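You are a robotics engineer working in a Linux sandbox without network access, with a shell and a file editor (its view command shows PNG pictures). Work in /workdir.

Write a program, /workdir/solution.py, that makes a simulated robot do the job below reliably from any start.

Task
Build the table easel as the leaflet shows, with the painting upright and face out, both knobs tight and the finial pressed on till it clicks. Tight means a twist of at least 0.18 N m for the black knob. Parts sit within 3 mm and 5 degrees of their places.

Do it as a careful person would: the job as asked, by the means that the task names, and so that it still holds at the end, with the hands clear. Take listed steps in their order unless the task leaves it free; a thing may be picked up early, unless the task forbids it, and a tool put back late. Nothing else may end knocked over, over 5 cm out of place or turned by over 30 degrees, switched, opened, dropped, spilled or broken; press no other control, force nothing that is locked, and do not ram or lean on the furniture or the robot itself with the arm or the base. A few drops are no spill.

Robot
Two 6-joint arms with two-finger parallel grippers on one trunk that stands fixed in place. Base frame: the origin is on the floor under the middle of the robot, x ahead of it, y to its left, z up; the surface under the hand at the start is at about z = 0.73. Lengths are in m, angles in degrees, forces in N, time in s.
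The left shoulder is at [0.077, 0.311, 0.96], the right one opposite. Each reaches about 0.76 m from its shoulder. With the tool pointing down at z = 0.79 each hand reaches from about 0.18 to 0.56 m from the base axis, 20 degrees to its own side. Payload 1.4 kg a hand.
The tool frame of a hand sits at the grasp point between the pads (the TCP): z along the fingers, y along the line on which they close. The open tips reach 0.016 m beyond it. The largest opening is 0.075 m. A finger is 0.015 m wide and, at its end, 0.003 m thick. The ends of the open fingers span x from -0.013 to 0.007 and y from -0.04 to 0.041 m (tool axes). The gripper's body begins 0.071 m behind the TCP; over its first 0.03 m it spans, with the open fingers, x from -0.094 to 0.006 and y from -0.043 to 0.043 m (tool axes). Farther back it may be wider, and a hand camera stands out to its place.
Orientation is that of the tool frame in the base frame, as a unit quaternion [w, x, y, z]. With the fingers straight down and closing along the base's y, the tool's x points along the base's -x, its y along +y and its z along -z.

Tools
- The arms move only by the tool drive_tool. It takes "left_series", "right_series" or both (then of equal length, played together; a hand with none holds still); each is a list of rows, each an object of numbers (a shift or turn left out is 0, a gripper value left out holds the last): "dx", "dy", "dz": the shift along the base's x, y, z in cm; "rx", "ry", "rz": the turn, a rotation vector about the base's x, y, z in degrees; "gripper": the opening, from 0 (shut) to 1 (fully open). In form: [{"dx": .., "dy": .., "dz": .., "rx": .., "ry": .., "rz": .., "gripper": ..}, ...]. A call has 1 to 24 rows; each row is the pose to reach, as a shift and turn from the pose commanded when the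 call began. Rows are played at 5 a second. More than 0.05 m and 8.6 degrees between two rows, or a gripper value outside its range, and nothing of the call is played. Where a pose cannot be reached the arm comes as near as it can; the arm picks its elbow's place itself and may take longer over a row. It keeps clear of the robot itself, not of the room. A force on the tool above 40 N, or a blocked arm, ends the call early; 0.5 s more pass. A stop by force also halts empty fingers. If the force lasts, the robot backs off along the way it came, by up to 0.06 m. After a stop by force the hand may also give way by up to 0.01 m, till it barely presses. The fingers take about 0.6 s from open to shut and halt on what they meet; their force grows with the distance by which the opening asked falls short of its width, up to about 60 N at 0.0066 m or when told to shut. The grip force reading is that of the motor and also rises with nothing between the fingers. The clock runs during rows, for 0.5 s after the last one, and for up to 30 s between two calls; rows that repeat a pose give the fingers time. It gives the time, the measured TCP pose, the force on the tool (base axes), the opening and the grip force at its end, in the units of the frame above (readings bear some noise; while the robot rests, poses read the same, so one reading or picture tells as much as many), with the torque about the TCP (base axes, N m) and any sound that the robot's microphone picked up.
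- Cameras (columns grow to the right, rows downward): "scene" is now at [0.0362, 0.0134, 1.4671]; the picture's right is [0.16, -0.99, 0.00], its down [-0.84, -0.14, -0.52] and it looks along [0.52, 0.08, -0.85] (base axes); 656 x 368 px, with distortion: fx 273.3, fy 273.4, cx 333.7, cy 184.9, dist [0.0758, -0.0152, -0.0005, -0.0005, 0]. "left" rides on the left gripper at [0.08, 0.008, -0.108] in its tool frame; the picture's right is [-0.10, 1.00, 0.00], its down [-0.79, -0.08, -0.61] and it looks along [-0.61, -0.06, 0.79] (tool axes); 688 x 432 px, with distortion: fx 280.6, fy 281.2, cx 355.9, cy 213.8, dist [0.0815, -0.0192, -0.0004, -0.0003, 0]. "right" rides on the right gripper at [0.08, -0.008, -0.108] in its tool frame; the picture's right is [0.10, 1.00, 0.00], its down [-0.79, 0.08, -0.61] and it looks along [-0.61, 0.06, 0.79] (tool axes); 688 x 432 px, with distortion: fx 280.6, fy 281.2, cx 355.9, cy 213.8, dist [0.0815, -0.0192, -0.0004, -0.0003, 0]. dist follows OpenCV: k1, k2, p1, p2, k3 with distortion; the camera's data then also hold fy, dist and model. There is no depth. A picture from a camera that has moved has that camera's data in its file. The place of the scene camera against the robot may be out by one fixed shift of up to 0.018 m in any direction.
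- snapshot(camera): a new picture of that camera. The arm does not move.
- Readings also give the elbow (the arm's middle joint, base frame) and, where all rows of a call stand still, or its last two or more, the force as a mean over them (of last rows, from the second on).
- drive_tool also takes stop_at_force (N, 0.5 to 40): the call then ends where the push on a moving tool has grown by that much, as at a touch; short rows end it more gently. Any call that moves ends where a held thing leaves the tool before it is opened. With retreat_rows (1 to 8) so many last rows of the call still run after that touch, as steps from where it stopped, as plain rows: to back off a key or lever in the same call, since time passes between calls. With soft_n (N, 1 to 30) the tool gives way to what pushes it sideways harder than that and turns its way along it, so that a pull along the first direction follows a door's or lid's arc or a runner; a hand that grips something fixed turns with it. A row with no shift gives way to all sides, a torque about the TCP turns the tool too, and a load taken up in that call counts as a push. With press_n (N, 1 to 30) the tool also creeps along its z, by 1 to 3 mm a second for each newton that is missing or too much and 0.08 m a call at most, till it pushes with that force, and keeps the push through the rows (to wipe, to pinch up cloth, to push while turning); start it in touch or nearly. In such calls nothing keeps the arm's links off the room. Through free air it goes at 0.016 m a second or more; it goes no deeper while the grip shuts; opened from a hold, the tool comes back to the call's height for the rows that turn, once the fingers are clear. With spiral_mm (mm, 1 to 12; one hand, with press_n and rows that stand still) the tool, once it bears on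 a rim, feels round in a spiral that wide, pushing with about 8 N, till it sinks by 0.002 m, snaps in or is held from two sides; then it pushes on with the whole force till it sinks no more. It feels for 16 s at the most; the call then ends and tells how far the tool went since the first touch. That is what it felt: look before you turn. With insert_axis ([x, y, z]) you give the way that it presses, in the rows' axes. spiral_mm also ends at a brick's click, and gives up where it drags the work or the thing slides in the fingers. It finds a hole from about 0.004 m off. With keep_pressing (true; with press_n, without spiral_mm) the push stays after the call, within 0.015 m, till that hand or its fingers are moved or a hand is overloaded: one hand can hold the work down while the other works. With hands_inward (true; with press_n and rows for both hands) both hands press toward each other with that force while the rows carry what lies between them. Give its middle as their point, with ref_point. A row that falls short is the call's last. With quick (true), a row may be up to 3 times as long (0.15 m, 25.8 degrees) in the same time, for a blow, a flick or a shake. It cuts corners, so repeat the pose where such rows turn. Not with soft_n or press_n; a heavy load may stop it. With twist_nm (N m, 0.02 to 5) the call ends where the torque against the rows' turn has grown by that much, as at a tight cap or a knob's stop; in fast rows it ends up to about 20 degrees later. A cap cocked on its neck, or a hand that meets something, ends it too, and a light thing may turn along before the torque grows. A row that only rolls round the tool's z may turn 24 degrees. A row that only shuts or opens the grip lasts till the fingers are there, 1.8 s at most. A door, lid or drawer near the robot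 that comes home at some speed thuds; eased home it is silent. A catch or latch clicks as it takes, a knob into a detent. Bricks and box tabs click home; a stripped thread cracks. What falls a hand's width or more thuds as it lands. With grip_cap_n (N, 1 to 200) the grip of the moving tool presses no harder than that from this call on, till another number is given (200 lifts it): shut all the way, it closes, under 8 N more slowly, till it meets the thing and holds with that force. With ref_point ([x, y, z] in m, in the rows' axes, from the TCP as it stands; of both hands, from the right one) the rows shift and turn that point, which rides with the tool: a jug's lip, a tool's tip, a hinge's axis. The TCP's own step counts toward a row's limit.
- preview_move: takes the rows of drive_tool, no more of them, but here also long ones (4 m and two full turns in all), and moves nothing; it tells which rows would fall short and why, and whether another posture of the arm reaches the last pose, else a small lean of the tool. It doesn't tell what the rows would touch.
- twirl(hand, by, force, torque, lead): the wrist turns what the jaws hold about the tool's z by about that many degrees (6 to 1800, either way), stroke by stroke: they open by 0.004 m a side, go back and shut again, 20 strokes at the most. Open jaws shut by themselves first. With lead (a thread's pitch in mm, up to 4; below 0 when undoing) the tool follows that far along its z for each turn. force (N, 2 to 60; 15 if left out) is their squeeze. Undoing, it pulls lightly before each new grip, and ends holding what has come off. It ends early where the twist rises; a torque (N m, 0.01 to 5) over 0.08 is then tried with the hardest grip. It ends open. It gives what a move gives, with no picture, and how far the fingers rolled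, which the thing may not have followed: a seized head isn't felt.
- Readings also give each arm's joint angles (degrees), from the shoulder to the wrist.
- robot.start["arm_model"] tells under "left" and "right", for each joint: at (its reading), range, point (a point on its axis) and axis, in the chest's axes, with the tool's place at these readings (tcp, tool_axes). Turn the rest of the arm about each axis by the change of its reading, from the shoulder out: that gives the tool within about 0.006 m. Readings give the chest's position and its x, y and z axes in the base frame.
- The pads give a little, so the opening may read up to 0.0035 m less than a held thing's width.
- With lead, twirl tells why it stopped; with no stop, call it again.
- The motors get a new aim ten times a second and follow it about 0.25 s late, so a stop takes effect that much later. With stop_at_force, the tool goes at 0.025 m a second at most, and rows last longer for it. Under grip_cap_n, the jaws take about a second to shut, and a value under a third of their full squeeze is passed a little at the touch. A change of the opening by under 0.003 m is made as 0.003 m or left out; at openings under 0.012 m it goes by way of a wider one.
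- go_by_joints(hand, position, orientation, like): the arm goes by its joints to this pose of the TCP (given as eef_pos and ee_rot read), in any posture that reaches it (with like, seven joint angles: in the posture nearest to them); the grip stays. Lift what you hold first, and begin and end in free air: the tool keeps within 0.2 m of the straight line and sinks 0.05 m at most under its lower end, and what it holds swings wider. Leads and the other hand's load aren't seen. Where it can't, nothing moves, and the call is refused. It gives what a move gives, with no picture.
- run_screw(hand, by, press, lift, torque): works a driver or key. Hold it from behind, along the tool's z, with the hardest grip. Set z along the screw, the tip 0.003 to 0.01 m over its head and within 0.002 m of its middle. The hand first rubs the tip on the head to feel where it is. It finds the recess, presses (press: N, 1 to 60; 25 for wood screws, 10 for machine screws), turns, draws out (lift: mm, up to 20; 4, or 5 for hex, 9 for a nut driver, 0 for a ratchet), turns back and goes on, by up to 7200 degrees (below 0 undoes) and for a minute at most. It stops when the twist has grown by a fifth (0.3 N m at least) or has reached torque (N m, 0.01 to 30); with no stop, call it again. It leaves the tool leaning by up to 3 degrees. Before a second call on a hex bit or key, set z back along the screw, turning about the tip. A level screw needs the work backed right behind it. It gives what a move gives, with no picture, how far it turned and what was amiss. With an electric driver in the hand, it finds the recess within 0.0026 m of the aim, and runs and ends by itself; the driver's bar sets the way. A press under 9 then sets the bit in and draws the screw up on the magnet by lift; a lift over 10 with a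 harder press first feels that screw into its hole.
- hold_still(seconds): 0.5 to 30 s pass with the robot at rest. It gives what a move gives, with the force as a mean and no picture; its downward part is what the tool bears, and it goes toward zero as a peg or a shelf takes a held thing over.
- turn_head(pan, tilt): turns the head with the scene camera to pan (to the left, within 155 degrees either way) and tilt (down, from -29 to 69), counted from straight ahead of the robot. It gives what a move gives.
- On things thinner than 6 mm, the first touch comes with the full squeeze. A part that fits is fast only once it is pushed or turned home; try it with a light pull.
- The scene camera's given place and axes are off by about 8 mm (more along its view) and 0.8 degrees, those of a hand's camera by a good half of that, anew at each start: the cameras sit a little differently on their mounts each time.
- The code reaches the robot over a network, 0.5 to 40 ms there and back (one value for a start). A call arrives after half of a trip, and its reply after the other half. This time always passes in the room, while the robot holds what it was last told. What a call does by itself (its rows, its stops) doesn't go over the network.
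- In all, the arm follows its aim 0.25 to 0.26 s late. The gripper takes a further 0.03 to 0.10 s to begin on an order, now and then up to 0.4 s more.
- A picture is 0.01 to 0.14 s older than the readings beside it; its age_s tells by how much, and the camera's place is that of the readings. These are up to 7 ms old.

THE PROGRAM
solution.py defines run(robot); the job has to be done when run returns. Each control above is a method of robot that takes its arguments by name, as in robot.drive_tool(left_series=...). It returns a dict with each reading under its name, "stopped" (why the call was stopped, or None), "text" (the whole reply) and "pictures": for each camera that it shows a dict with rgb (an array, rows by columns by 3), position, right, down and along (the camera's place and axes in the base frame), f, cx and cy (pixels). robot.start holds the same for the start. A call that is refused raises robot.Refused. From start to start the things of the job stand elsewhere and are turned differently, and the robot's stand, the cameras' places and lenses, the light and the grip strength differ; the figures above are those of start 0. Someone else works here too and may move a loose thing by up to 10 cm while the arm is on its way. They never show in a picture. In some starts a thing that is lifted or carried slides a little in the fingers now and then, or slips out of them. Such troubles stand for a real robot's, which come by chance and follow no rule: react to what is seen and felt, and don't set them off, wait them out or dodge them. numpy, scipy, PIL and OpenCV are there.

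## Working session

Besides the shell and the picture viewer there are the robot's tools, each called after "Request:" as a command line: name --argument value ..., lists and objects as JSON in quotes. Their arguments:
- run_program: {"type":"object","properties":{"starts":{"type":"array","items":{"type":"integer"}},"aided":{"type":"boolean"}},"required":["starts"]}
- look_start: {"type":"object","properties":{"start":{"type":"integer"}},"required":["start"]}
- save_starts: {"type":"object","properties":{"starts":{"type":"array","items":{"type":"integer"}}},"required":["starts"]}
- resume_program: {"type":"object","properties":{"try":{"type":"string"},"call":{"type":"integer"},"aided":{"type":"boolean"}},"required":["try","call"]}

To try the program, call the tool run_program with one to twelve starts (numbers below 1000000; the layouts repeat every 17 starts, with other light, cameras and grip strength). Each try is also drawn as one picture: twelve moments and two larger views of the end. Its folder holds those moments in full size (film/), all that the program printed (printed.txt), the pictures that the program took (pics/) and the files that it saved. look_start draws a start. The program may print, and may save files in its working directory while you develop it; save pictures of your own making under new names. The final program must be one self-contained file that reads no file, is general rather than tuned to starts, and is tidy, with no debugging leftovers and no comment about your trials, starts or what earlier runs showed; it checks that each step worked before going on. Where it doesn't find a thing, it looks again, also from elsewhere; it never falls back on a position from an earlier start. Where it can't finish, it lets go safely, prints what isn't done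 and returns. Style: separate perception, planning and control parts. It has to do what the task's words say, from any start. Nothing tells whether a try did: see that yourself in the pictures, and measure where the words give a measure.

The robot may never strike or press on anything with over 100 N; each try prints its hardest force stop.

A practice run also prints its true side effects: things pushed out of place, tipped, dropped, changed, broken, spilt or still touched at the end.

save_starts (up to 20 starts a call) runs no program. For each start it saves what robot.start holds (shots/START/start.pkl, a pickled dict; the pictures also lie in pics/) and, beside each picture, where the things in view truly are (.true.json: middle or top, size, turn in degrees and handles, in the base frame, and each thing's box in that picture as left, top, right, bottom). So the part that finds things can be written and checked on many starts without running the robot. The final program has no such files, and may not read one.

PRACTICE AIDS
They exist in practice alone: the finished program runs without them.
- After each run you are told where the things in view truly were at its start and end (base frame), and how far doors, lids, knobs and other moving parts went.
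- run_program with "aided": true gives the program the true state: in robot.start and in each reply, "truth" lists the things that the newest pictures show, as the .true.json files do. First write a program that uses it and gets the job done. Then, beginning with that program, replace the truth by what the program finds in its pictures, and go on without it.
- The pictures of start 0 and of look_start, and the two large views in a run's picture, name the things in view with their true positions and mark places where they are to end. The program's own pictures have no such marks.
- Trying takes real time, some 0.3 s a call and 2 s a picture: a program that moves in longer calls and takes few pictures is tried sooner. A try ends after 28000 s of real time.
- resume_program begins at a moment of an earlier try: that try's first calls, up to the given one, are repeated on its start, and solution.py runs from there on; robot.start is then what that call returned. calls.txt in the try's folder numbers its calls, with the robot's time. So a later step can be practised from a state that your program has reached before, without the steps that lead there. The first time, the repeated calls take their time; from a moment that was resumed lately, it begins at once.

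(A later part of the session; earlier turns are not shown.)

```bash
cd /workdir/dev; cat src/c1_parts.py src/c3_steps.py src/h_space.py
```

```text
# ======================================================================
# The easel's parts: their shapes, how they rest, and where to grip them
# ======================================================================

TABLE_Z = 0.73
PITCH = 66
# The frame of the easel in that of its base: on top of the beam, z along the bars, -y to the front.
EASEL = shift(0, 7.4 * MM, 47.3 * MM) @ turn_x(-10 * DEG)


def at_mm(x=0.0, y=0.0, z=0.0):
    return shift(x * MM, y * MM, z * MM)


@dataclass(eq=False)
class Kind:
    """What is known of one kind of part.

    It may be put down in the first `steady` ones of its `rests`. Each grip is (middle in mm, closing axis, width in mm, cost).
    `hooks` are the middles (mm) of holes by which the fingertips can drag it.
    """
    name: str
    shape: Shape
    rests: list = field(default_factory=lambda: [np.eye(4)])
    twins: list = field(default_factory=lambda: [np.eye(4)])
    is_round: bool = False
    grips: list = field(default_factory=list)
    hooks: list = field(default_factory=list)
    mass: float = 0.0
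    steady: int = 1
    squeeze: float = 0.02

    def __post_init__(self):
        self.balls = self.shape.balls()
        self.rests = [self.set_down(rest) for rest in self.rests]

    @property
    def lies_flat(self):
        return self.name in ("base", "tray", "board")

    @property
    def passable(self):
        """Whether two hands can hold it at once."""
        return self.shape.radius > 18 * MM and self.mass < 0.3

    def set_down(self, T):
        """That attitude, with the middle over the origin and the lowest point at z = 0."""
        middle = apply(T, self.shape.middle)
        return shift(-middle[0], -middle[1], -apply(T, self.shape.corners)[:, 2].min()) @ T

    def alike(self, step=15 * DEG):
        """The motions that leave the part looking as it did."""
        spins = [turn_z(a) for a in np.arange(0, 2 * math.pi - 1e-6, step)] if self.is_round else [np.eye(4)]
        return np.array([twin @ spin for twin in self.twins for spin in spins])

    def ways_round(self):
        """The motions, beginning with none, that leave the part's outline much the same, though not its details."""
        size, heart, ways = np.ptp(self.shape.skin, axis=0), shift(*self.shape.heart), [np.eye(4)]
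        for R in Rotation.create_group("O").as_matrix():
            is_new = np.abs(np.array(ways)[:, None, :3, :3] @ self.alike()[:, :3, :3] - R).max((2, 3)).min() > 0.1
            if is_new and np.all(np.abs(R) @ size > 0.7 * size) and not self.lies_flat:
                ways.append(heart @ pose(R) @ inverse(heart))
        return np.array(ways)


def make_base():
    shape = Shape().block(200, 170, 0, 13.6, colour="walnut", ends=(0.3, 0.5), trust=0.6)
    shape.label(rectangle(100.4, 14.3, 13.9, 0, -66), "brass").paint(None, (-53, -76, 10), (53, -56, 15))
    shape.block(188, 42, -42, 0, colour="beech", at=EASEL, ends=(0, 1))
    for x, width in ((-PITCH, 22.4), (0, 26.3), (PITCH, 22.4)):
        shape.slot(width, 16.3, -32, 0, x, at=EASEL, open_ends=(False, True))
    grips = [(apply(EASEL, (x * MM, 0, -13 * MM)) / MM, EASEL[:3, 1], 42, abs(x) / 25) for x in range(-40, 41, 20)]
    return Kind("base", shape, grips=grips, mass=0.45)


def make_bar(name, width, length, tip_diameter, total):
    shape = Shape().body([rectangle(width - 3, 12.8, 0), rectangle(width, 15.8, 3), rectangle(width, 15.8, length - 6.7),
                          rectangle(width - 6.1, 10, length)], "beech")
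    if name == "upright":
        shape.bore(10.3, -7.9, 7.9, at=at_mm(z=54) @ turn_x(90 * DEG))
    shape.lathe([(length, tip_diameter), (total - 1.2, tip_diameter), (total, tip_diameter - 2.4)], ends=(0, 1))
    grips = [((0, 0, z), axis, across, abs(z - 105) / 50)
             for z in range(75, 181, 15) for axis, across in ((X, width), (Y, 16))]
    return Kind(name, shape,
                rests=[turn_x(90 * DEG), turn_y(90 * DEG)], twins=[np.eye(4), turn_z(math.pi)], grips=grips, mass=0.06, steady=2)


def make_peg():
    shape = Shape().lathe([(-24, 6.6), (-22.5, 9.6), (22.5, 9.6), (24, 6.6)], colour="walnut")
    grips = [((0, 0, z), X, 9.7, cost) for z, cost in ((-21, 0.4), (-18, 0), (-14, 0), (0, 0))]
    return Kind("peg", shape, rests=[turn_x(90 * DEG)],
                twins=[np.eye(4), turn_x(math.pi)], is_round=True, grips=grips)


def make_ledge():
    shape = Shape().block(188, 50, 0, 13.8, y=-8, colour="beech", ends=(1, [1, 1, 1, 0]))
    for x, width in ((-PITCH, 23.2), (0, 27.2), (PITCH, 23.2)):
        shape.slot(width, 17.2, 0, 13.8, x)
    shape.block(188, 6, 13.8, 20.5, y=-30, ends=(0, 1), trust=0.6)
    grips = [((x, -8, 8), Y, 50, abs(x) / 40) for x in range(-60, 61, 20)]
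    grips += [((x, -28, 10.3), Z, 20.6, 0.3 + abs(x) / 40) for x in range(-60, 61, 30)]
    grips += [((x, 6, 7), Z, 14, 0.8) for x in (-33, 33)]
    return Kind("ledge", shape, rests=[np.eye(4), turn_x(90 * DEG), turn_x(-90 * DEG), turn_x(171 * DEG)],
                grips=grips, hooks=[(x, 0, 7) for x in (-PITCH, 0, PITCH)], mass=0.08, steady=3)


def make_painting():
    shape = Shape().block(170, 15.7, 0, 110, colour="canvas", ends=(0.3, 1))
    shape.paint(None, (-86, -9, -1), (86, -7.5, 111))
    shape.paint("sky", (-86, -9, 80), (30, -7.5, 108)).paint("field", (-86, -9, 2), (86, -7.5, 32))
    grips = [((x, 0, 99), Y, 16, abs(x) / 50) for x in range(-70, 71, 14)]
    grips += [((x, 0, z), Y, 16, 2.0) for x in (-74, 74) for z in (30, 55, 80)]
    grips += [((x, 0, 11), Y, 16, 2.0) for x in (-40, 0, 40)]
    return Kind("painting", shape,
                rests=[np.eye(4), turn_x(-90 * DEG), turn_x(90 * DEG)], grips=grips, mass=0.06, squeeze=4 * MM)


def make_holder():
    shape = Shape().block(47.8, 49.8, 0, 13.8, y=-8, colour="walnut", ends=([1, 1, 1, 0], 1)).slot(27.2, 17.2, 0, 13.8)
    shape.block(47.5, 5.8, -5.8, 0, y=-30, ends=(1, 0), trust=0.6)
    grips = [((0, y, 7), X, 48, abs(y + 8) / 30) for y in (-22, -8, 6)]
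    grips += [((x, -8, 7), Y, 50, abs(x) / 30) for x in (-12, 0, 12)]
    return Kind("holder", shape,
                rests=[turn_y(math.pi), turn_x(-8 * DEG), turn_x(90 * DEG), turn_y(90 * DEG), turn_y(-90 * DEG)],
                grips=grips, hooks=[(0, 0, 7)], mass=0.02, steady=5)


def make_rail():
    shape = Shape().block(172, 31.9, -6.9, 6.9, colour="beech").slot(27.2, 17.2, -6.9, 6.9)
    shape.bore(7.3, -6.9, 6.9, PITCH).bore(7.3, -6.9, 6.9, -PITCH)
    grips = [((x, 0, 0), Y, 32, x / 40) for x in (0, 20, 40, 60)] + [((x, 0, 0), Z, 14, 1.0) for x in (33,)]
    return Kind("rail", shape, rests=[np.eye(4), turn_x(90 * DEG)],
                twins=[np.eye(4), turn_z(math.pi), turn_x(math.pi), turn_y(math.pi)], grips=grips, hooks=[(0, 0, 0)], mass=0.05)


def make_collar():
    shape = Shape().lathe([(-4.5, 19.9), (4.5, 19.9)], colour="brass").bore(6.7, -4.5, 4.5)
    return Kind("collar", shape, rests=[np.eye(4), turn_x(90 * DEG)],
                twins=[np.eye(4), turn_x(math.pi)], is_round=True,
                grips=[((0, 0, z), X, 20, z / 5) for z in (0, 1.5, 3)] + [((0, 0, 0), Z, 9, 1.0)], mass=0.02)


def make_knob():
    shape = Shape().lathe([(0, 27.7), (14, 27.7), (15.5, 24.7)], colour="black")
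    return Kind("knob", shape, rests=[np.eye(4), turn_x(math.pi), turn_x(90 * DEG)],
                is_round=True, grips=[((0, 0, 8), X, 28, 0), ((0, 0, 8), Z, 16, 1.0)], mass=0.01, steady=2)


def make_finial():
    shape = Shape().lathe([(0, 18), (11.6, 18), (13.9, 13.9)], colour="walnut", ends=(1, 0))
    shape.lathe([(13.9, 13.9), (22, 23.4), (27.2, 23.4), (30.6, 19.7), (36.8, 4.3)], colour="walnut", ends=(0, 1))
    return Kind("finial", shape, rests=[np.eye(4), turn_x(82 * DEG)],
                is_round=True, grips=[((0, 0, 24.5), X, 23.6, 0), ((0, 0, 6), X, 18, 0.2)], mass=0.01, steady=2)


def make_tray():
    shape = Shape().block(300, 290, 0, 5.9, colour="birch", ends=(0.3, 1))
    for y in (-35, 35):
        shape.block(300, 9.8, 5.9, 14, y=y, ends=(0, 1), trust=0.4)
    return Kind("tray", shape, twins=[np.eye(4), turn_z(math.pi)])


def make_board():
    """The fittings board, with the pegs' cradles at -y and the painting's blocks at +x."""
    shape = Shape().block(280, 290, 0, 5.8, colour="birch", ends=(0.3, 1))
    for x, (side, width, top) in itertools.product((-100, -50), ((-7, 3, 19), (0, 11, 14), (7, 3, 19))):
        shape.block(width, 20, 5.8, top, x + side, -100, trust=0)
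    for y, side in itertools.product((-45, 45), (-12, 12)):
        shape.block(6, 20, 5.8, 34, 100 + side, y, trust=0)
    return Kind("board", shape)


KINDS = {kind.name: kind for kind in (
    make_base(), make_bar("upright", 22, 219, 5.8, 250), make_bar("mast", 26, 241, 8, 252), make_peg(), make_ledge(),
    make_painting(), make_holder(), make_rail(), make_collar(), make_knob(), make_finial(), make_tray(), make_board())}
# Where the board's cradles and blocks hold a part.
SEATS = {"peg": [at_mm(x, -100, 19) @ turn_x(90 * DEG) for x in (-100, -50)],
         "painting": [at_mm(100, 0, 6) @ turn_z(side * 90 * DEG) for side in (-1, 1)]}
HOW_MANY = {name: 2 if name in ("upright", "peg", "collar", "knob") else 1 for name in KINDS}


# ======================================================================
# The leaflet: which part goes where, in the easel's axes
# ======================================================================

@dataclass(eq=False)
class Step:
    """A part comes from direction `out`; its `tips` meet the `hosts`, and `travel` later it is let go at `release`."""
    name: str
    kind: Kind
    place: np.ndarray
    hosts: tuple = ()
    travel: float = 0.0
    tips: np.ndarray = None
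    out: np.ndarray = None
    release: np.ndarray = None

    def lifted(self, height):
        return shift(*self.out * height) @ (self.place if self.release is None else self.release)


def leaflet():
    steps = [Step("base", KINDS["base"], inverse(EASEL))]

    def add(name, place, hosts, travel, tips=((0, 0, 0),), out=Z):
        steps.append(Step(name, KINDS[name.split()[-1]], place, tuple(hosts), travel * MM, np.multiply(tips, MM), out))
        return steps[-1]

    sides = {"left": -PITCH, "right": PITCH}
    mast = add("mast", at_mm(z=-32), steps[:1], 32)
    uprights = [add(f"{side} upright", at_mm(x, 0, -32), steps[:1], 32) for side, x in sides.items()]
    for (side, x), upright in zip(sides.items(), uprights):
        add(f"{side} peg", at_mm(x, 0, 22) @ turn_x(-90 * DEG), [upright], 32, [(0, 0, 24)], -Y)
    ledge = add("ledge", at_mm(z=27), uprights, 193, [(x, 0, 0) for x in sides.values()])
    painting = add("painting", at_mm(0, -16, 41), [ledge], 7, [(-85, -8, 0), (85, -8, 0)])
    painting.release = at_mm(0, -25, 41) @ turn_x(10 * DEG) @ at_mm(0, 8, 0)
    add("holder", at_mm(z=151), [mast], 69)
    add("rail", at_mm(z=194), uprights, 31, [(x, 0, -7) for x in sides.values()])
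    for (side, x), upright in zip(sides.items(), uprights):
        add(f"{side} collar", at_mm(x, 0, 205.5), [upright], 17, [(0, 0, -4.5)])
    for (side, x), upright in zip(sides.items(), uprights):
        add(f"{side} knob", at_mm(x, 0, 210), [upright], 8)
    add("finial", at_mm(z=209), [mast], 11)
    return steps


STEPS = leaflet()
# ======================================================================
# Planning, part 1: obstacles and grasps
# ======================================================================

class Space:
    """The obstacles of one moment, from (shape, pose) pairs and maybe the clutter."""

    def __init__(self, placed, clutter=None):
        self.solids, self.clutter = [], clutter
        for shape, T in placed:
            for solid in shape.solids:
                corners, normals = apply(T, solid.corners), solid.planes[:, :3] @ T[:3, :3].T
                self.solids.append((corners.min(0), corners.max(0), normals.T.astype(np.float32),
                                    (solid.planes[:, 3] - normals @ T[:3, 3]).astype(np.float32)))

    def clearance(self, balls, enough=0.03, table=True, clutter=True):
        """For each set of balls (... x m x 4), about how far it is from any obstacle, up to `enough`."""
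        flat = balls.reshape(-1, 4).astype(np.float32)
        x, y, z, r = np.ascontiguousarray(flat.T)
        gap = np.minimum(z - r - TABLE_Z, enough) if table else np.full(len(r), enough)
        if clutter and self.clutter:
            gap = np.minimum(gap, self.clutter.gaps(x, y, z) - r)
        reach = r + enough
        lows, highs = (x - reach, y - reach, z - reach), (x + reach, y + reach, z + reach)
        least, most = np.array([a.min(initial=9) for a in lows]), np.array([a.max(initial=-9) for a in highs])
        for low, high, normals, offsets in self.solids:
            if np.any(least > high) or np.any(most < low):
                continue
            near = np.flatnonzero((lows[2] < high[2]) & (lows[1] < high[1]) & (highs[1] > low[1]))
            near = near[(lows[0][near] < high[0]) & (highs[0][near] > low[0]) & (highs[2][near] > low[2])]
            gap[near] = np.minimum(gap[near], (flat[near, :3] @ normals + offsets).max(1, initial=-9) - r[near])
        return gap.reshape(balls.shape[:-1]).min(-1)


@dataclass(eq=False)
class Grasps:
    """Parallel arrays: the tool's pose in the part's axes, the width gripped, and a cost."""
    tool: np.ndarray
    width: np.ndarray
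    cost: np.ndarray

    def __len__(self):
        return len(self.cost)

    def pick(self, which):
        return Grasps(self.tool[which], self.width[which], self.cost[which])

    def costing(self, cost):
        """Those with a finite cost, cheapest first."""
        return Grasps(self.tool, self.width, cost).pick(np.argsort(cost)[:np.isfinite(cost).sum()])

    @property
    def traits(self):
        return np.c_[self.tool[:, :3, 3] / 0.03, self.tool[:, :3, 2] / 0.35, self.tool[:, :3, 1] / 0.5]

    def variety(self, count):
        """Some of the cheapest ones, no two of them much alike."""
        return self.pick(np.array(distinct(self.traits, -self.cost, 1.0, count), int))

    def moved(self, motions):
        """Each of them after each of the motions."""
        tools = (motions[None] @ self.tool[:, None]).reshape(-1, 4, 4)
        return Grasps(tools, np.repeat(self.width, len(motions)), np.repeat(self.cost, len(motions)))


# Where on the pad a grip's middle may lie (x and z in mm), and at what cost.
PAD_SPOTS = ((-5, 2, 0.0), (-3, 7, 0.25), (-1, 10.5, 0.7), (0, 13, 1.1), (3, 12.8, 1.3))


@functools.cache
def grasps_of(kind):
    """All the ways in which a hand can hold that kind of part."""
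    tools, widths, costs = [], [], []
    own = Space([(kind.shape, np.eye(4))])
    for middle, axis, width, cost in kind.grips:
        start = frame(axis, X if abs(axis[2]) > 0.9 else Z, np.multiply(middle, MM))
        for flip, (x, z, pad_cost) in itertools.product((1,) if kind.is_round and axis[2] == 0 else (1, -1), PAD_SPOTS):
            around = np.array([start @ turn_z(a) @ turn_x(flip * 90 * DEG) @ turn_y(90 * DEG) @ at_mm(-x, 0, -z)
                               for a in np.arange(0, 360, 7.5) * DEG])
            balls = place_balls(around, hand_balls((width + 8) * MM))
            fits = own.clearance(balls, table=False) > 2 * MM
            tools += list(around[fits])
            widths += [width * MM] * fits.sum()
            costs += [cost + pad_cost] * fits.sum()
    return Grasps(np.array(tools), np.array(widths), np.array(costs))
```

```bash
cd /workdir/dev; cat devtail.py build.py r4.py r5.py r6.py ed.py; cat tools.py; cat sv.py; ls ../runs | tail -12; df -h /workdir | tail -1
```

```text
import pickle, base64, zlib, time, traceback
np.set_printoptions(precision=2, suppress=True, linewidth=200)
TRACE = []
CLOCK = [0.0]
LOG = [None]
def note(*a): print("%6.1f" % CLOCK[0], *a, flush=True, file=LOG[0])
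def six(d): return "[%.1f %.1f %.1f|%.1f %.1f %.1f]" % (*(d[:3] * 1e3), *(d[3:] / DEG))
def dump(w):
    idx = lambda n: None if n is None else w.nodes.index(n)
    return dict(cov=w.cov.copy(), local=[None if n.local is None else n.local.copy() for n in w.nodes], parent=[idx(getattr(n, "parent", None)) for n in w.nodes],
                things=[(None if t.place is None else STEPS.index(t.place), t.width) for t in w.things],
                hands={k: (h.q, h.came_from, h.opening, h.load, dict(h.lens.__dict__)) for k, h in w.hands.items()},
                fast=[t.fast for t in w.things], clutter=getattr(getattr(w, "clutter", None), "heights", None))
def load(w, d):
    n = len(d["cov"]); w.cov = np.zeros_like(w.cov); w.cov[:n, :n] = d["cov"]
    for n, l, p in zip(w.nodes, d["local"], d["parent"]):
        n.local = l
        if not isinstance(n, Hand): n.parent = None if p is None else w.nodes[p]
    for t, (p, wd) in zip(w.things, d["things"]): t.place, t.width = None if p is None else STEPS[p], wd
    for k, h in w.hands.items():
        h.q, h.came_from, h.opening, h.load, L = d["hands"][k]; h.lens = Lens.__new__(Lens); h.lens.__dict__.update(L)
    for t, f in zip(w.things, d.get("fast", ())): t.fast = f
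    if d.get("clutter") is not None: w.clutter = Clutter(d["clutter"])
    return w
def tell_truth(count, truth):
    base = [t for t in truth if t["name"] == "easel base"]
    if base:
        B = inverse(shift(*base[0]["centre"][:2], TABLE_Z) @ turn_z(base[0]["yaw"] * DEG) @ EASEL)
        near = [(t["name"].split()[-1], (apply(B, t["centre"]) * 1e3).round().astype(int).tolist()) for t in truth if t["name"] in ("stop peg", "landscape painting")]
        near = sorted(n for n in near if np.abs(n[1][:2]).max() < 90 and abs(n[1][1]) < 25)
        key = np.r_[np.array(base[0]["centre"][:2]) * 1e3, [v for n in near for v in n[1]]]
        if len(key) != len(TOLD[0]) or np.abs(key - TOLD[0]).max() > 1.5:
            TOLD[0] = key; note("  TRUE #%d" % count, base[0]["centre"][:2], base[0]["yaw"], *near)
TOLD = [np.zeros(0)]
class Proxy:
    def __init__(s, r):
        LOG[0] = open("log.txt", "w"); s._r = r; s.start = r.start; s.Refused = r.Refused; s.count = 0; s.truth = r.start.get("truth")
        if RESUME: s.start = dict(r.hold_still(seconds=0.5), pictures={k: r.snapshot(camera=k)["pictures"][k] for k in ("left", "right")})
    def __getattr__(s, k):
        def f(*a, **kw):
            r = getattr(s._r, k)(*a, **kw); s.count += 1; CLOCK[0] = r.get("clock", CLOCK[0])
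            if r.get("truth"): s.truth = r["truth"]; TRACE.append(("truth", s.count, r["truth"])); tell_truth(s.count, r["truth"])
            snd = [l for l in r.get("text", "").split("\n") if "sound" in l.lower() or "heard" in l.lower() or "click" in l.lower() or "thud" in l.lower()]
            if snd: note("  SOUND", snd)
            return r
        return f
def checkpoint(rig, tag, **more):
    pickle.dump(dict(world=dump(rig.world), aim={h.name: a for h, a in rig.aim.items()}, trim={h.name: a for h, a in rig.trim.items()}, count=rig.robot.count, **more), open("cp%04d.pkl" % rig.robot.count, "wb"))
    note("CHECKPOINT", rig.robot.count, tag)
def resume(rig):
    d = pickle.loads(zlib.decompress(base64.b64decode(RESUME))); load(rig.world, d["world"]); rig.robot.count = d["count"] + 3
    for k, h in rig.world.hands.items(): rig.aim[h], rig.trim[h] = d["aim"][k], d["trim"][k]
    return d
def save_trace():
    for t in TRACE:
        if t[0] == "look": t[2]["cov"] = t[2]["cov"].astype(np.float64)
        if t[0] == "move": t[7].pop("pictures", None); t[7].pop("truth", None)
    pickle.dump(TRACE, open("trace.pkl", "wb"))
DEPTH = [0]
def _logged(name, describe):
    plain = getattr(World, name)
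    def f(w, *a, **k):
        if not DEPTH[0] and getattr(w, "logged", False) and a[0] is not w.lens and "match_loosely" not in [x.name for x in traceback.extract_stack(limit=3)]: TRACE.append(("op", name, w.nodes.index(a[0])) + describe(w, *a, **k))
        DEPTH[0] += 1
        try: return plain(w, *a, **k)
        finally: DEPTH[0] -= 1
    setattr(World, name, f)
_ix = lambda w, n: None if n is None else w.nodes.index(n)
_logged("put", lambda w, n, T, c, parent=None, tied_to=None: (T if T is None or tied_to is None else inverse(tied_to.pose) @ T, c, _ix(w, parent), _ix(w, tied_to)))
_logged("loosen", lambda w, n, c: (c,))
_logged("relabel", lambda w, n, m: (m,))
_logged("arm_moved", lambda w, n, q, c: (q, c))
UPTO = 99
"""build.py: lib.py only | build.py exp.py [cp.pkl]: dev solution | build.py final: clean solution"""
import glob,sys,py_compile,os,zlib,base64
os.chdir('/workdir/dev')
src=''.join(open(f).read().rstrip('\n')+'\n\n\n' for f in sorted(glob.glob('src/*.py'))).rstrip('\n')+'\n'
tail='\n\n'+open('devtail.py').read()
open('lib.py','w').write(src+tail);py_compile.compile('lib.py',doraise=True)
a=sys.argv[1:]
if a==['final']:
    import re
    out=''.join(l for l in src.splitlines(True) if not l.rstrip().endswith('# DEV'))
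    out=re.sub(r'\n\n\n(?=    )','\n\n',out);out=re.sub(r'\n{4,}','\n\n\n',out)
elif a:
    cp=[f for f in a if f.endswith('.pkl')]
    out=src+tail+'\nRESUME=%r\n'%(base64.b64encode(zlib.compress(open(cp[0],'rb').read())) if cp else None)+''.join('\n\n'+open(f).read() for f in a if f.endswith('.py'))
if a: open('../solution.py','w').write(out);py_compile.compile('../solution.py',doraise=True)
print(src.count('\n'),'lines')
def run(robot):
    try:
        robot=Proxy(robot);w=World();w.logged=True
        rig=Rig(robot,w);P=SitePlanner(w);H=Handling(w,rig,P);S=Scouting(H)
        S.survey();checkpoint(rig,'surveyed')
        import resource;note('MB',resource.getrusage(resource.RUSAGE_SELF).ru_maxrss//1024)
    except Exception: traceback.print_exc(file=__import__('sys').stdout);checkpoint(rig,'failed')
    save_trace()
def run(robot):
    try:
        job=Job(Proxy(robot));job.world.logged=True
        if RESUME:
            job.site=resume(job.rig).get('site');job.scouting.surveyed=True
            job.done={st for st in STEPS if job.world.at(st) and (st.kind.name not in('knob','finial') or job.is_home(st))}
        job.run();checkpoint(job.rig,'end')
        for st in STEPS[1:]:
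            t=job.world.at(st)
            if t: note('FINAL',st.name,six(step_between(job.base.pose@EASEL@st.place,t.pose)),job.world.misplacement(st)*1e3)
    except Exception: traceback.print_exc(file=__import__('sys').stdout)
    save_trace()
def run(robot):
    try:
        job=Job(Proxy(robot));job.world.logged=True
        if RESUME:
            job.site=resume(job.rig).get('site');job.scouting.surveyed=True
            job.done={st for st in STEPS if job.world.at(st) and (st.kind.name not in('knob','finial') or job.is_home(st))}
        job.run();checkpoint(job.rig,'end')
        for st in STEPS[1:]:
            t=job.world.at(st)
            if t: note('FINAL',st.name,six(step_between(job.base.pose@EASEL@st.place,t.pose)),job.world.misplacement(st)*1e3)
    except Exception: traceback.print_exc(file=__import__('sys').stdout)
    save_trace()
UPTO=7
def sub(f,a,b,n=1):
    s=open('/workdir/dev/src/'+f).read(); assert s.count(a)>=1,(f,a); assert n==0 or s.count(a)==n,(f,a,s.count(a)); open('/workdir/dev/src/'+f,'w').write(s.replace(a,b))
def cut(f,a,b,new):
    """replace from marker a up to (not including) marker b"""
    s=open('/workdir/dev/src/'+f).read(); assert s.count(a)==1,(f,a,s.count(a)); i=s.index(a); j=len(s) if b is None else s.index(b,i+len(a)); open('/workdir/dev/src/'+f,'w').write(s[:i]+new+s[j:])
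from lib import *
import pickle,json,time
from sheet import sheet
np.set_printoptions(precision=2,suppress=True,linewidth=170)
U6=np.r_[[1e3]*3,[1/DEG]*3]
NAMES={'easel base':'base','easel upright':'upright','easel mast':'mast','stop peg':'peg','easel ledge':'ledge','landscape painting':'painting','canvas holder':'holder','top rail':'rail','brass collar':'collar','black knob':'knob','walnut finial':'finial','fittings board':'board'}
def read_q(r,h): return joints_for(h,from_quaternion(r[h+'_ee_rot'],r[h+'_eef_pos']))
def truth_pose(t):
    n=NAMES[t['name']];k=KINDS[n];R=turn_z(t['yaw']*DEG)
    if n in('upright','mast','peg'):R=R@turn_x(-90*DEG)
    if n=='holder':R=R@turn_y(math.pi)@turn_z(math.pi)
    if n=='finial':R=R@turn_x(-82*DEG)
    return shift(*t['centre'])@R@shift(*-k.shape.middle)
def draw(view,nodes=None,z=1.0,centre=None,size=None,gam=0.8,marks=None):
    P=view.picture;w=view.world;nodes=nodes or [t for t in w.things if t.known]
    size=size or (int(P.width*z),int(P.height*z));c=np.array([P.width/2,P.height/2]) if centre is None else P.project(apply(inverse(view.pose),centre))
    s=-z if view.camera is not w.head else z
    M=np.array([[s,0,size[0]/2-s*c[0]],[0,s,size[1]/2-s*c[1]]]);im=cv2.warpAffine((255*(P.rgb[:,:,::-1]/255.)**gam).astype(np.uint8),M,size,flags=cv2.INTER_CUBIC)
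    if nodes:
        E,S=view.render(nodes,4/max(1,z/1.5))
        for p,o in zip(E.pixel@M[:,:2].T+M[:,2],E.owner):
            ok=None if marks is None else marks.get(nodes[o])
            cv2.circle(im,tuple((p*16).astype(int)),12,(255,255,0) if ok is None else (0,255,0) if ok else (0,0,255),-1,cv2.LINE_AA,4)
    return im
import glob
NAMES['ribbed parts board']='tray'
def truth_things(s):
    d={}
    for f in sorted(glob.glob(f'/workdir/shots/{s}/pics/*.true.json')):
        for t in json.load(open(f))['things']: d[(t['name'],tuple(t['centre']))]=t
    return list(d.values())
def poses_from_truth(things):
    out=[(NAMES[t['name']],truth_pose(t)) for t in things if t['name'] in NAMES and NAMES[t['name']] not in('tray','board')]
    m=next(T for n,T in out if n=='mast');p=next(T for n,T in out if n=='painting')
    c=apply(m,(0.0185*-1,0,0.1195));out.append(('tray',shift(c[0],c[1],TABLE_Z)@turn_z(heading(m))))
    c=apply(p,(0,-0.1,0));out.append(('board',shift(c[0],c[1],TABLE_Z)@turn_z(heading(p)+math.pi/2)))
    return out
def truth_world(s):
    w=World();st=pickle.load(open(f'/workdir/shots/{s}/start.pkl','rb'))
    for h in HANDS:
        w.arm_moved(w.hands[h],PARKED.copy(),np.zeros(6));w.hands[h].lens=Lens(st['pictures'][h])
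    for n,T in poses_from_truth(truth_things(s)):
        t=next(t for t in w.all(n) if not t.known);w.put(t,T,spread(1,.5))
    return w
def truth_before(s,name):
    w=truth_world(s)
    for st in STEPS[1:]:
        if st.kind.name==name: break
        [w.forget(t) for t in w.all(st.kind.name)]
    return w
"""sv.py RUN...: the surveyed belief against the truth; draws the clutter to /tmp/cl.png"""
from lk import *
def compare(w,s):
    T=truth_things(s%17);o=[];b=next(t for t in T if t['name']=='easel base');off=w.one('base').middle-b['centre']
    for t in w.things:
        if t.kind.lies_flat: continue
        c=[x for x in T if NAMES.get(x['name'])==t.kind.name]
        if not t.known: o.append(t.kind.name+' MISSING');continue
        if not c: o.append(t.kind.name+' ?');continue
        x=min(c,key=lambda x:np.linalg.norm(t.middle-x['centre']));d=(t.middle-x['centre']-off*(1,1,0))*1e3
        o.append('%s%s %.0f,%.0f,%.0f t%.0f/%d'%('!!' if np.linalg.norm(d)>6 else '',t.kind.name,*d,angle_between(t.pose[:3,2],Z)/DEG,x['tilt']))
    print('  ',(off*1e3).round(),'; '.join(o))
def clutter_picture(w):
    h=w.clutter.heights;im=cv2.applyColorMap(np.clip(h/0.3*255,0,255).astype(np.uint8),cv2.COLORMAP_JET)[::-1,::-1];im=cv2.resize(im,None,fx=3,fy=3,interpolation=cv2.INTER_NEAREST)
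    for t in w.things:
        if t.known:
            c=apply(t.pose,t.shape.corners);p=np.c_[(0.9-c[:,1])/0.008*3,(0.95-c[:,0])/0.008*3]
            cv2.polylines(im,[cv2.convexHull(p.astype(np.int32))],True,(255,255,255),1)
    return im
if __name__=='__main__':
    ims=[]
    for run in sys.argv[1:]:
        d=pickle.load(open(sorted(glob.glob(f'/workdir/runs/{run}/cp*.pkl'))[0],'rb'));w=load(World(),d['world']);print(run);compare(w,int(run.split('start')[1]));ims.append(clutter_picture(w))
    sheet(ims,'/tmp/cl.png',2,1.0,sys.argv[1:])
026_start4
027_start20
027_start22
027_start25
027_start33
028_start20
029_start20
030_start20
031_start28
031_start37
031_start39
031_start42
/dev/vda        252G  2.8G   79G   4% /
```

```bash
cd /workdir/dev; cat src/c2_robot.py; cat wr1.py; cat lk.py
```

```text
# ======================================================================
# The robot's body: kinematics (for one posture or an array of them) and shapes
# ======================================================================

SIDE = {"left": 1.0, "right": -1.0}
HANDS = tuple(SIDE)
OTHER = {"left": "right", "right": "left"}
JOINT_LOW = np.array([-148, -88, 2, -88, 2, -118]) * DEG
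JOINT_HIGH = np.array([173, 118, 175, 88, 178, 118]) * DEG
TOOL_OFFSET = np.array([0.044, 0, 0.1663])
FULL_OPENING = 0.075
CAMERA_MOUNT = {
    hand: frame((-0.6093, -0.06 * s, 0.7907), (-0.0972 * s, 0.9952, 0), (0.0797, 0.0082 * s, -0.107))
    for hand, s in SIDE.items()}
SHOULDER = {hand: shift(0.06, 0.3 * s, 0.96) for hand, s in SIDE.items()}


def joint_axes(hand):
    s = SIDE[hand]
    return np.array([-s * Z, Y, Y, Y, -s * X, -s * Z])


def link_frames(hand, q):
    """The poses of the six links and of the tool: ... x 7 x 4 x 4."""
    q = np.asarray(q, float) - (0, 0, 0, 0, math.pi / 2, 0)
    origins = (SHOULDER[hand][:3, 3], (0.02, 0, 0), (0, 0, 0.264), (-0.06, 0, 0.245), (0, 0, 0.074), (0, 0, 0))
    frames, T = [], np.eye(4)
    for j, (origin, axis) in enumerate(zip(origins, joint_axes(hand))):
        K = np.zeros((4, 4))
        K[:3, :3] = skew(axis)
        angle = q[..., j, None, None]
        T = T @ (pose(None, origin) + np.sin(angle) * K + (1 - np.cos(angle)) * (K @ K))
        frames.append(T)
    return np.stack(frames + [T @ pose(None, TOOL_OFFSET)], -3)


def tool_at(hand, q):
    return link_frames(hand, q)[..., 6, :, :]


def joints_for(hand, T):
    """The joint angles that put the tool at T; NaN where it is out of reach."""
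    s, R = SIDE[hand], T[..., :3, :3]
    wrist = T[..., :3, 3] - R @ TOOL_OFFSET - SHOULDER[hand][:3, 3]
    swing = np.arctan2(wrist[..., 1], wrist[..., 0])
    cos, sin = np.cos(swing)[..., None], np.sin(swing)[..., None]
    ahead, aside = cos * R[..., 0, :] + sin * R[..., 1, :], cos * R[..., 1, :] - sin * R[..., 0, :]
    pitch = (np.arctan2(ahead[..., 2], R[..., 2, 2]) + math.pi / 3) % (2 * math.pi) - math.pi / 3
    r = np.hypot(wrist[..., 0], wrist[..., 1]) - 0.02 - 0.074 * np.sin(pitch)
    z = wrist[..., 2] - 0.074 * np.cos(pitch)
    upper, lower = 0.264, math.hypot(0.06, 0.245)
    c = (r * r + z * z - upper ** 2 - lower ** 2) / (2 * upper * lower)
    bend = np.arccos(np.where(np.abs(c) <= 1, c, np.nan))
    shoulder = np.arctan2(r, z) - np.arctan2(lower * np.sin(bend), upper + lower * c)
    elbow = bend + math.atan2(0.06, 0.245)
    return np.stack([-s * swing, shoulder, elbow, pitch - shoulder - elbow,
                     math.pi / 2 + s * np.arcsin(np.clip(aside[..., 2], -1, 1)),
                     -s * np.arctan2(aside[..., 0], aside[..., 1])], -1)


def joint_room(q):
    """How far the nearest joint is from its limit, a stretched elbow or a folded wrist."""
    low = JOINT_LOW + np.array([0, 0, 26, 0, 8, 0]) * DEG
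    high = JOINT_HIGH - np.array([0, 0, 12, 0, 8, 0]) * DEG
    return np.nan_to_num(np.minimum(q - low, high - q).min(-1), nan=-1.0)


def world_axes(hand, frames):
    return np.einsum("...jab,jb->...ja", frames[..., :6, :3, :3], joint_axes(hand))


def jacobian(hand, q):
    """The tool's step, in its own axes, for a turn of each joint: 6 x 6."""
    frames = link_frames(hand, q)
    axes, R = world_axes(hand, frames), frames[6, :3, :3]
    return np.c_[np.cross(axes, frames[6, :3, 3] - frames[:6, :3, 3]) @ R, axes @ R].T


def gravity_torques(hand, q, load=0.0):
    """The torque that the weight of the arm and its load puts on each joint."""
    frames = link_frames(hand, q)
    axes, torques = world_axes(hand, frames), 0.0
    for link, middle, mass in ((1, (0, 0, 0.132), 1.5), (2, (-0.044, 0, 0.161), 1.46), (3, (0, 0, 0.074), 0.4),
                               (6, (-0.035, 0, -0.1), 0.65), (6, (0, 0, 0.01), load)):
        lever = (frames[..., link, :3, :] @ np.r_[middle, 1])[..., None, :] - frames[..., :6, :3, 3]
        torques = torques - 9.81 * mass * np.cross(axes, lever)[..., 2] * (np.arange(6) <= link)
    return torques


# A finger's cross-sections: z, the span in x, and the span in y from the pad outward (mm).
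FINGER = np.array([(-60.5, -80, 7.2, 2.95, 26.6), (-32.5, -49, 6.0, 2.16, 16.45),
                   (-10.5, -29.2, 5.9, 0.72, 7.36), (16.2, -6, 5.9, 0.0, 2.75)])


def make_finger(side):
    rings = [rectangle(x1 - x0, y1 - y0, z, (x0 + x1) / 2, side * (y0 + y1) / 2) for z, x0, x1, y0, y1 in FINGER]
    shape = Shape()
    for k in range(3):
        shape.body(rings[k:k + 2], ends=(0, int(k == 2)))
    x, _, z = (shape.start + shape.end).T / 2 / MM
    outward = (side * shape.face_a[:, 1] > 0.5) | (side * shape.face_b[:, 1] > 0.5)
    shape.trust[(z < -33) | ((x < -5) & (z < 10) & outward)] = 0
    return shape.block(104, 27, -75, -54, -44, side * 15, trust=0)


FINGER_SHAPES = {side: make_finger(side) for side in (1, -1)}
HAND_SHAPE = Shape().block(106, 90, -92, -63, -44).block(58, 58, -165, -92, -44).block(24, 30, -110, -92, -84)
CAMERA_SHAPE = Shape().block(104, 12, -126, -113, 32).block(34, 32, -132, -102, 86)
LINK_SHAPES = [(4, Shape().block(130, 66, -33, 33, -30)), (3, Shape().block(84, 70, -40, 50, -8)),
               (2, Shape().block(66, 66, 0, 245, -56)), (1, Shape().block(80, 90, -40, 305))]


def finger_balls():
    """Balls (x, y, z, radius) that fill the finger on the +y side, with its pad at y = 0."""
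    balls, z = [], 14.8
    while z > -58:
        x0, x1, y0, y1 = (np.interp(z, FINGER[:, 0], FINGER[:, k]) for k in range(1, 5))
        r = (y1 - y0) / 2
        for x in np.linspace(x0 + 1.2 * r, x1 - 0.9 * r, math.ceil((x1 - x0) / max(2 * r, 4.5))):
            balls.append((x, y0 + r, z, r))
        z -= max(1.5 * r, 4.0)
    balls += [(x, y, -61, 8) for x in (-89, -76, 0) for y in (9, 20)]
    return np.array(balls) * MM


FINGER_BALLS = finger_balls()
# The balls of the hand's body and of the links are a little too large, to keep these well clear.
BODY_BALLS = MM * np.add((0, 0, 0, 3),
    [(x, y, -78, 14) for x in np.linspace(-84, -5, 5) for y in (-31, -10, 10, 31)]
    + [(-84, 0, -98, 14)] + [(-44, 0, z, 29) for z in (-105, -125, -145)]
    + [(x, 0, -119, 8) for x in (-5, 10, 25, 40, 55, 68)] + [(85, y, -115, 15) for y in (-6, 6)])
LINK_BALLS = [(link, MM * np.add((0, 0, 0, 8), balls)) for link, balls in (
    (4, [(0, 0, 0, 38), (-40, 0, 0, 38), (-72, 0, 0, 38)]),
    (3, [(0, 0, 0, 46), (-35, 0, 36, 34)]),
    (2, [(-58, 0, z, 36) for z in (60, 105, 150, 195)]),
    (1, [(0, 0, z, 48) for z in (90, 150, 210)] + [(0, 0, 264, 62)]))]


def hand_balls(*openings):
    """Balls that fill the hand, with the fingers at each of the openings."""
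    fingers = [(FINGER_BALLS + (0, opening / 2, 0, 0)) * (1, side, 1, 1) for opening in openings for side in (1, -1)]
    return np.concatenate(fingers + [BODY_BALLS])


def place_balls(T, balls):
    """Balls (m x 4) moved by one pose or many: ... x m x 4."""
    centres = balls[:, :3] @ np.swapaxes(T[..., :3, :3], -1, -2) + T[..., None, :3, 3]
    return np.concatenate([centres, np.broadcast_to(balls[:, 3:], centres.shape[:-1] + (1,))], -1)


def arm_balls(frames, in_hand):
    return np.concatenate([place_balls(frames[..., 6, :, :], in_hand)]
                          + [place_balls(frames[..., link, :, :], balls) for link, balls in LINK_BALLS], -2)


def hand_shapes(tool, opening):
    """The (shape, pose) pairs of a hand: its two fingers, its body and its camera."""
    fingers = [(FINGER_SHAPES[side], tool @ shift(y=side * opening / 2)) for side in (1, -1)]
    return fingers + [(HAND_SHAPE, tool), (CAMERA_SHAPE, tool)]


def arm_shapes(frames, opening):
    return hand_shapes(frames[6], opening) + [(shape, frames[link]) for link, shape in LINK_SHAPES]


MOUNT = Shape().block(400, 900, 700, 885, -40)
TRUNK = Shape().block(110, 110, 885, 1400).block(200, 200, 1380, 1560)
from lk import *
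def leads(v,t):
    ways,size=t.kind.ways_round,np.ptp(t.shape.skin,axis=0)
    turns=np.minimum(7*MM/np.maximum(np.roll(size,1),np.roll(size,2))/DEG,8)
    doubt=spread_at(np.eye(4),shift(*t.shape.heart),spread(1.5,1) if t.holder else spread(2,turns))
    fits=v.fits_at(t,ways,doubt)
    return np.array([fits[0].lead_over(f) if f and fits[0] else 0 for f in fits[1:]]),np.array([f.merit(t) if f else 0 for f in fits])
if __name__=='__main__':
  print({k:len(v.ways_round) for k,v in KINDS.items()},KINDS['mast'].shape.heart,KINDS['upright'].shape.heart)
  for run in sys.argv[1:]:
    L=looks(run);out=collections.defaultdict(list)
    for n in sorted(L):
        ts=[i for i in L[n][3] if L[n][2]['things'][i][0] is None]
        if not ts: continue
        v,wanted=view_of(run,L,n);w=v.world;t=w.things[ts[0]]
        if len(t.kind.ways_round)<2 or t.kind.name=='painting' or len(out[t.kind.name,ts[0]])>=9: continue
        v.check([t for t in w.things if t.known and np.linalg.norm(t.middle-v.pose[:3,3])<0.4+t.shape.radius])
        l,m=leads(v,t);out[t.kind.name,ts[0]].append('%d%s:%.1f(%.2f)'%(n,'h' if t.holder else '',l.min(),m[0]-m[1:].max()))
    for k,o in out.items(): print(run,k[0],*o)
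from tools import *
import sys
def looks(run):
    tr=pickle.load(open(f'/workdir/runs/{run}/trace.pkl','rb'));return {t[4]:t for t in tr if t[0]=='look'}
def files(run):
    fs=[f for f in sorted(glob.glob(f'/workdir/runs/{run}/pics/*.png'),key=lambda f:int(f.split('/')[-1].split('_')[0])) if not f.split('/')[-1].startswith('000')]
    ns=[int(l.split()[0]) for l in open(f'/workdir/runs/{run}/calls.txt') if 'snapshot' in l]
    return dict(zip(ns[::-1],fs[::-1]))
def load_picture(f):
    d=json.load(open(f[:-4]+'.json'));d['rgb']=cv2.imread(f)[:,:,::-1].copy();return Picture(d)
def view_of(run,L,n):
    t=L[n];w=load(World(),t[2]);h=w.hands[t[1]];f=files(run)[n];assert t[1] in f
    return View(w,load_picture(f),h.camera),[w.things[i] for i in t[3]]
if __name__=='__main__':
    run=sys.argv[1];L=looks(run);ims=[];ns=list(map(int,sys.argv[2:]))
    for n in ns:
        v,wanted=view_of(run,L,n);w=v.world
        near=[t for t in w.things if t.known and np.linalg.norm(t.middle-v.pose[:3,3])<0.4+t.shape.radius]
        f=v.check(near);ims.append(draw(v,near,marks=f))
    sheet(ims,'/tmp/lk.png',2,1.0,ns)
```

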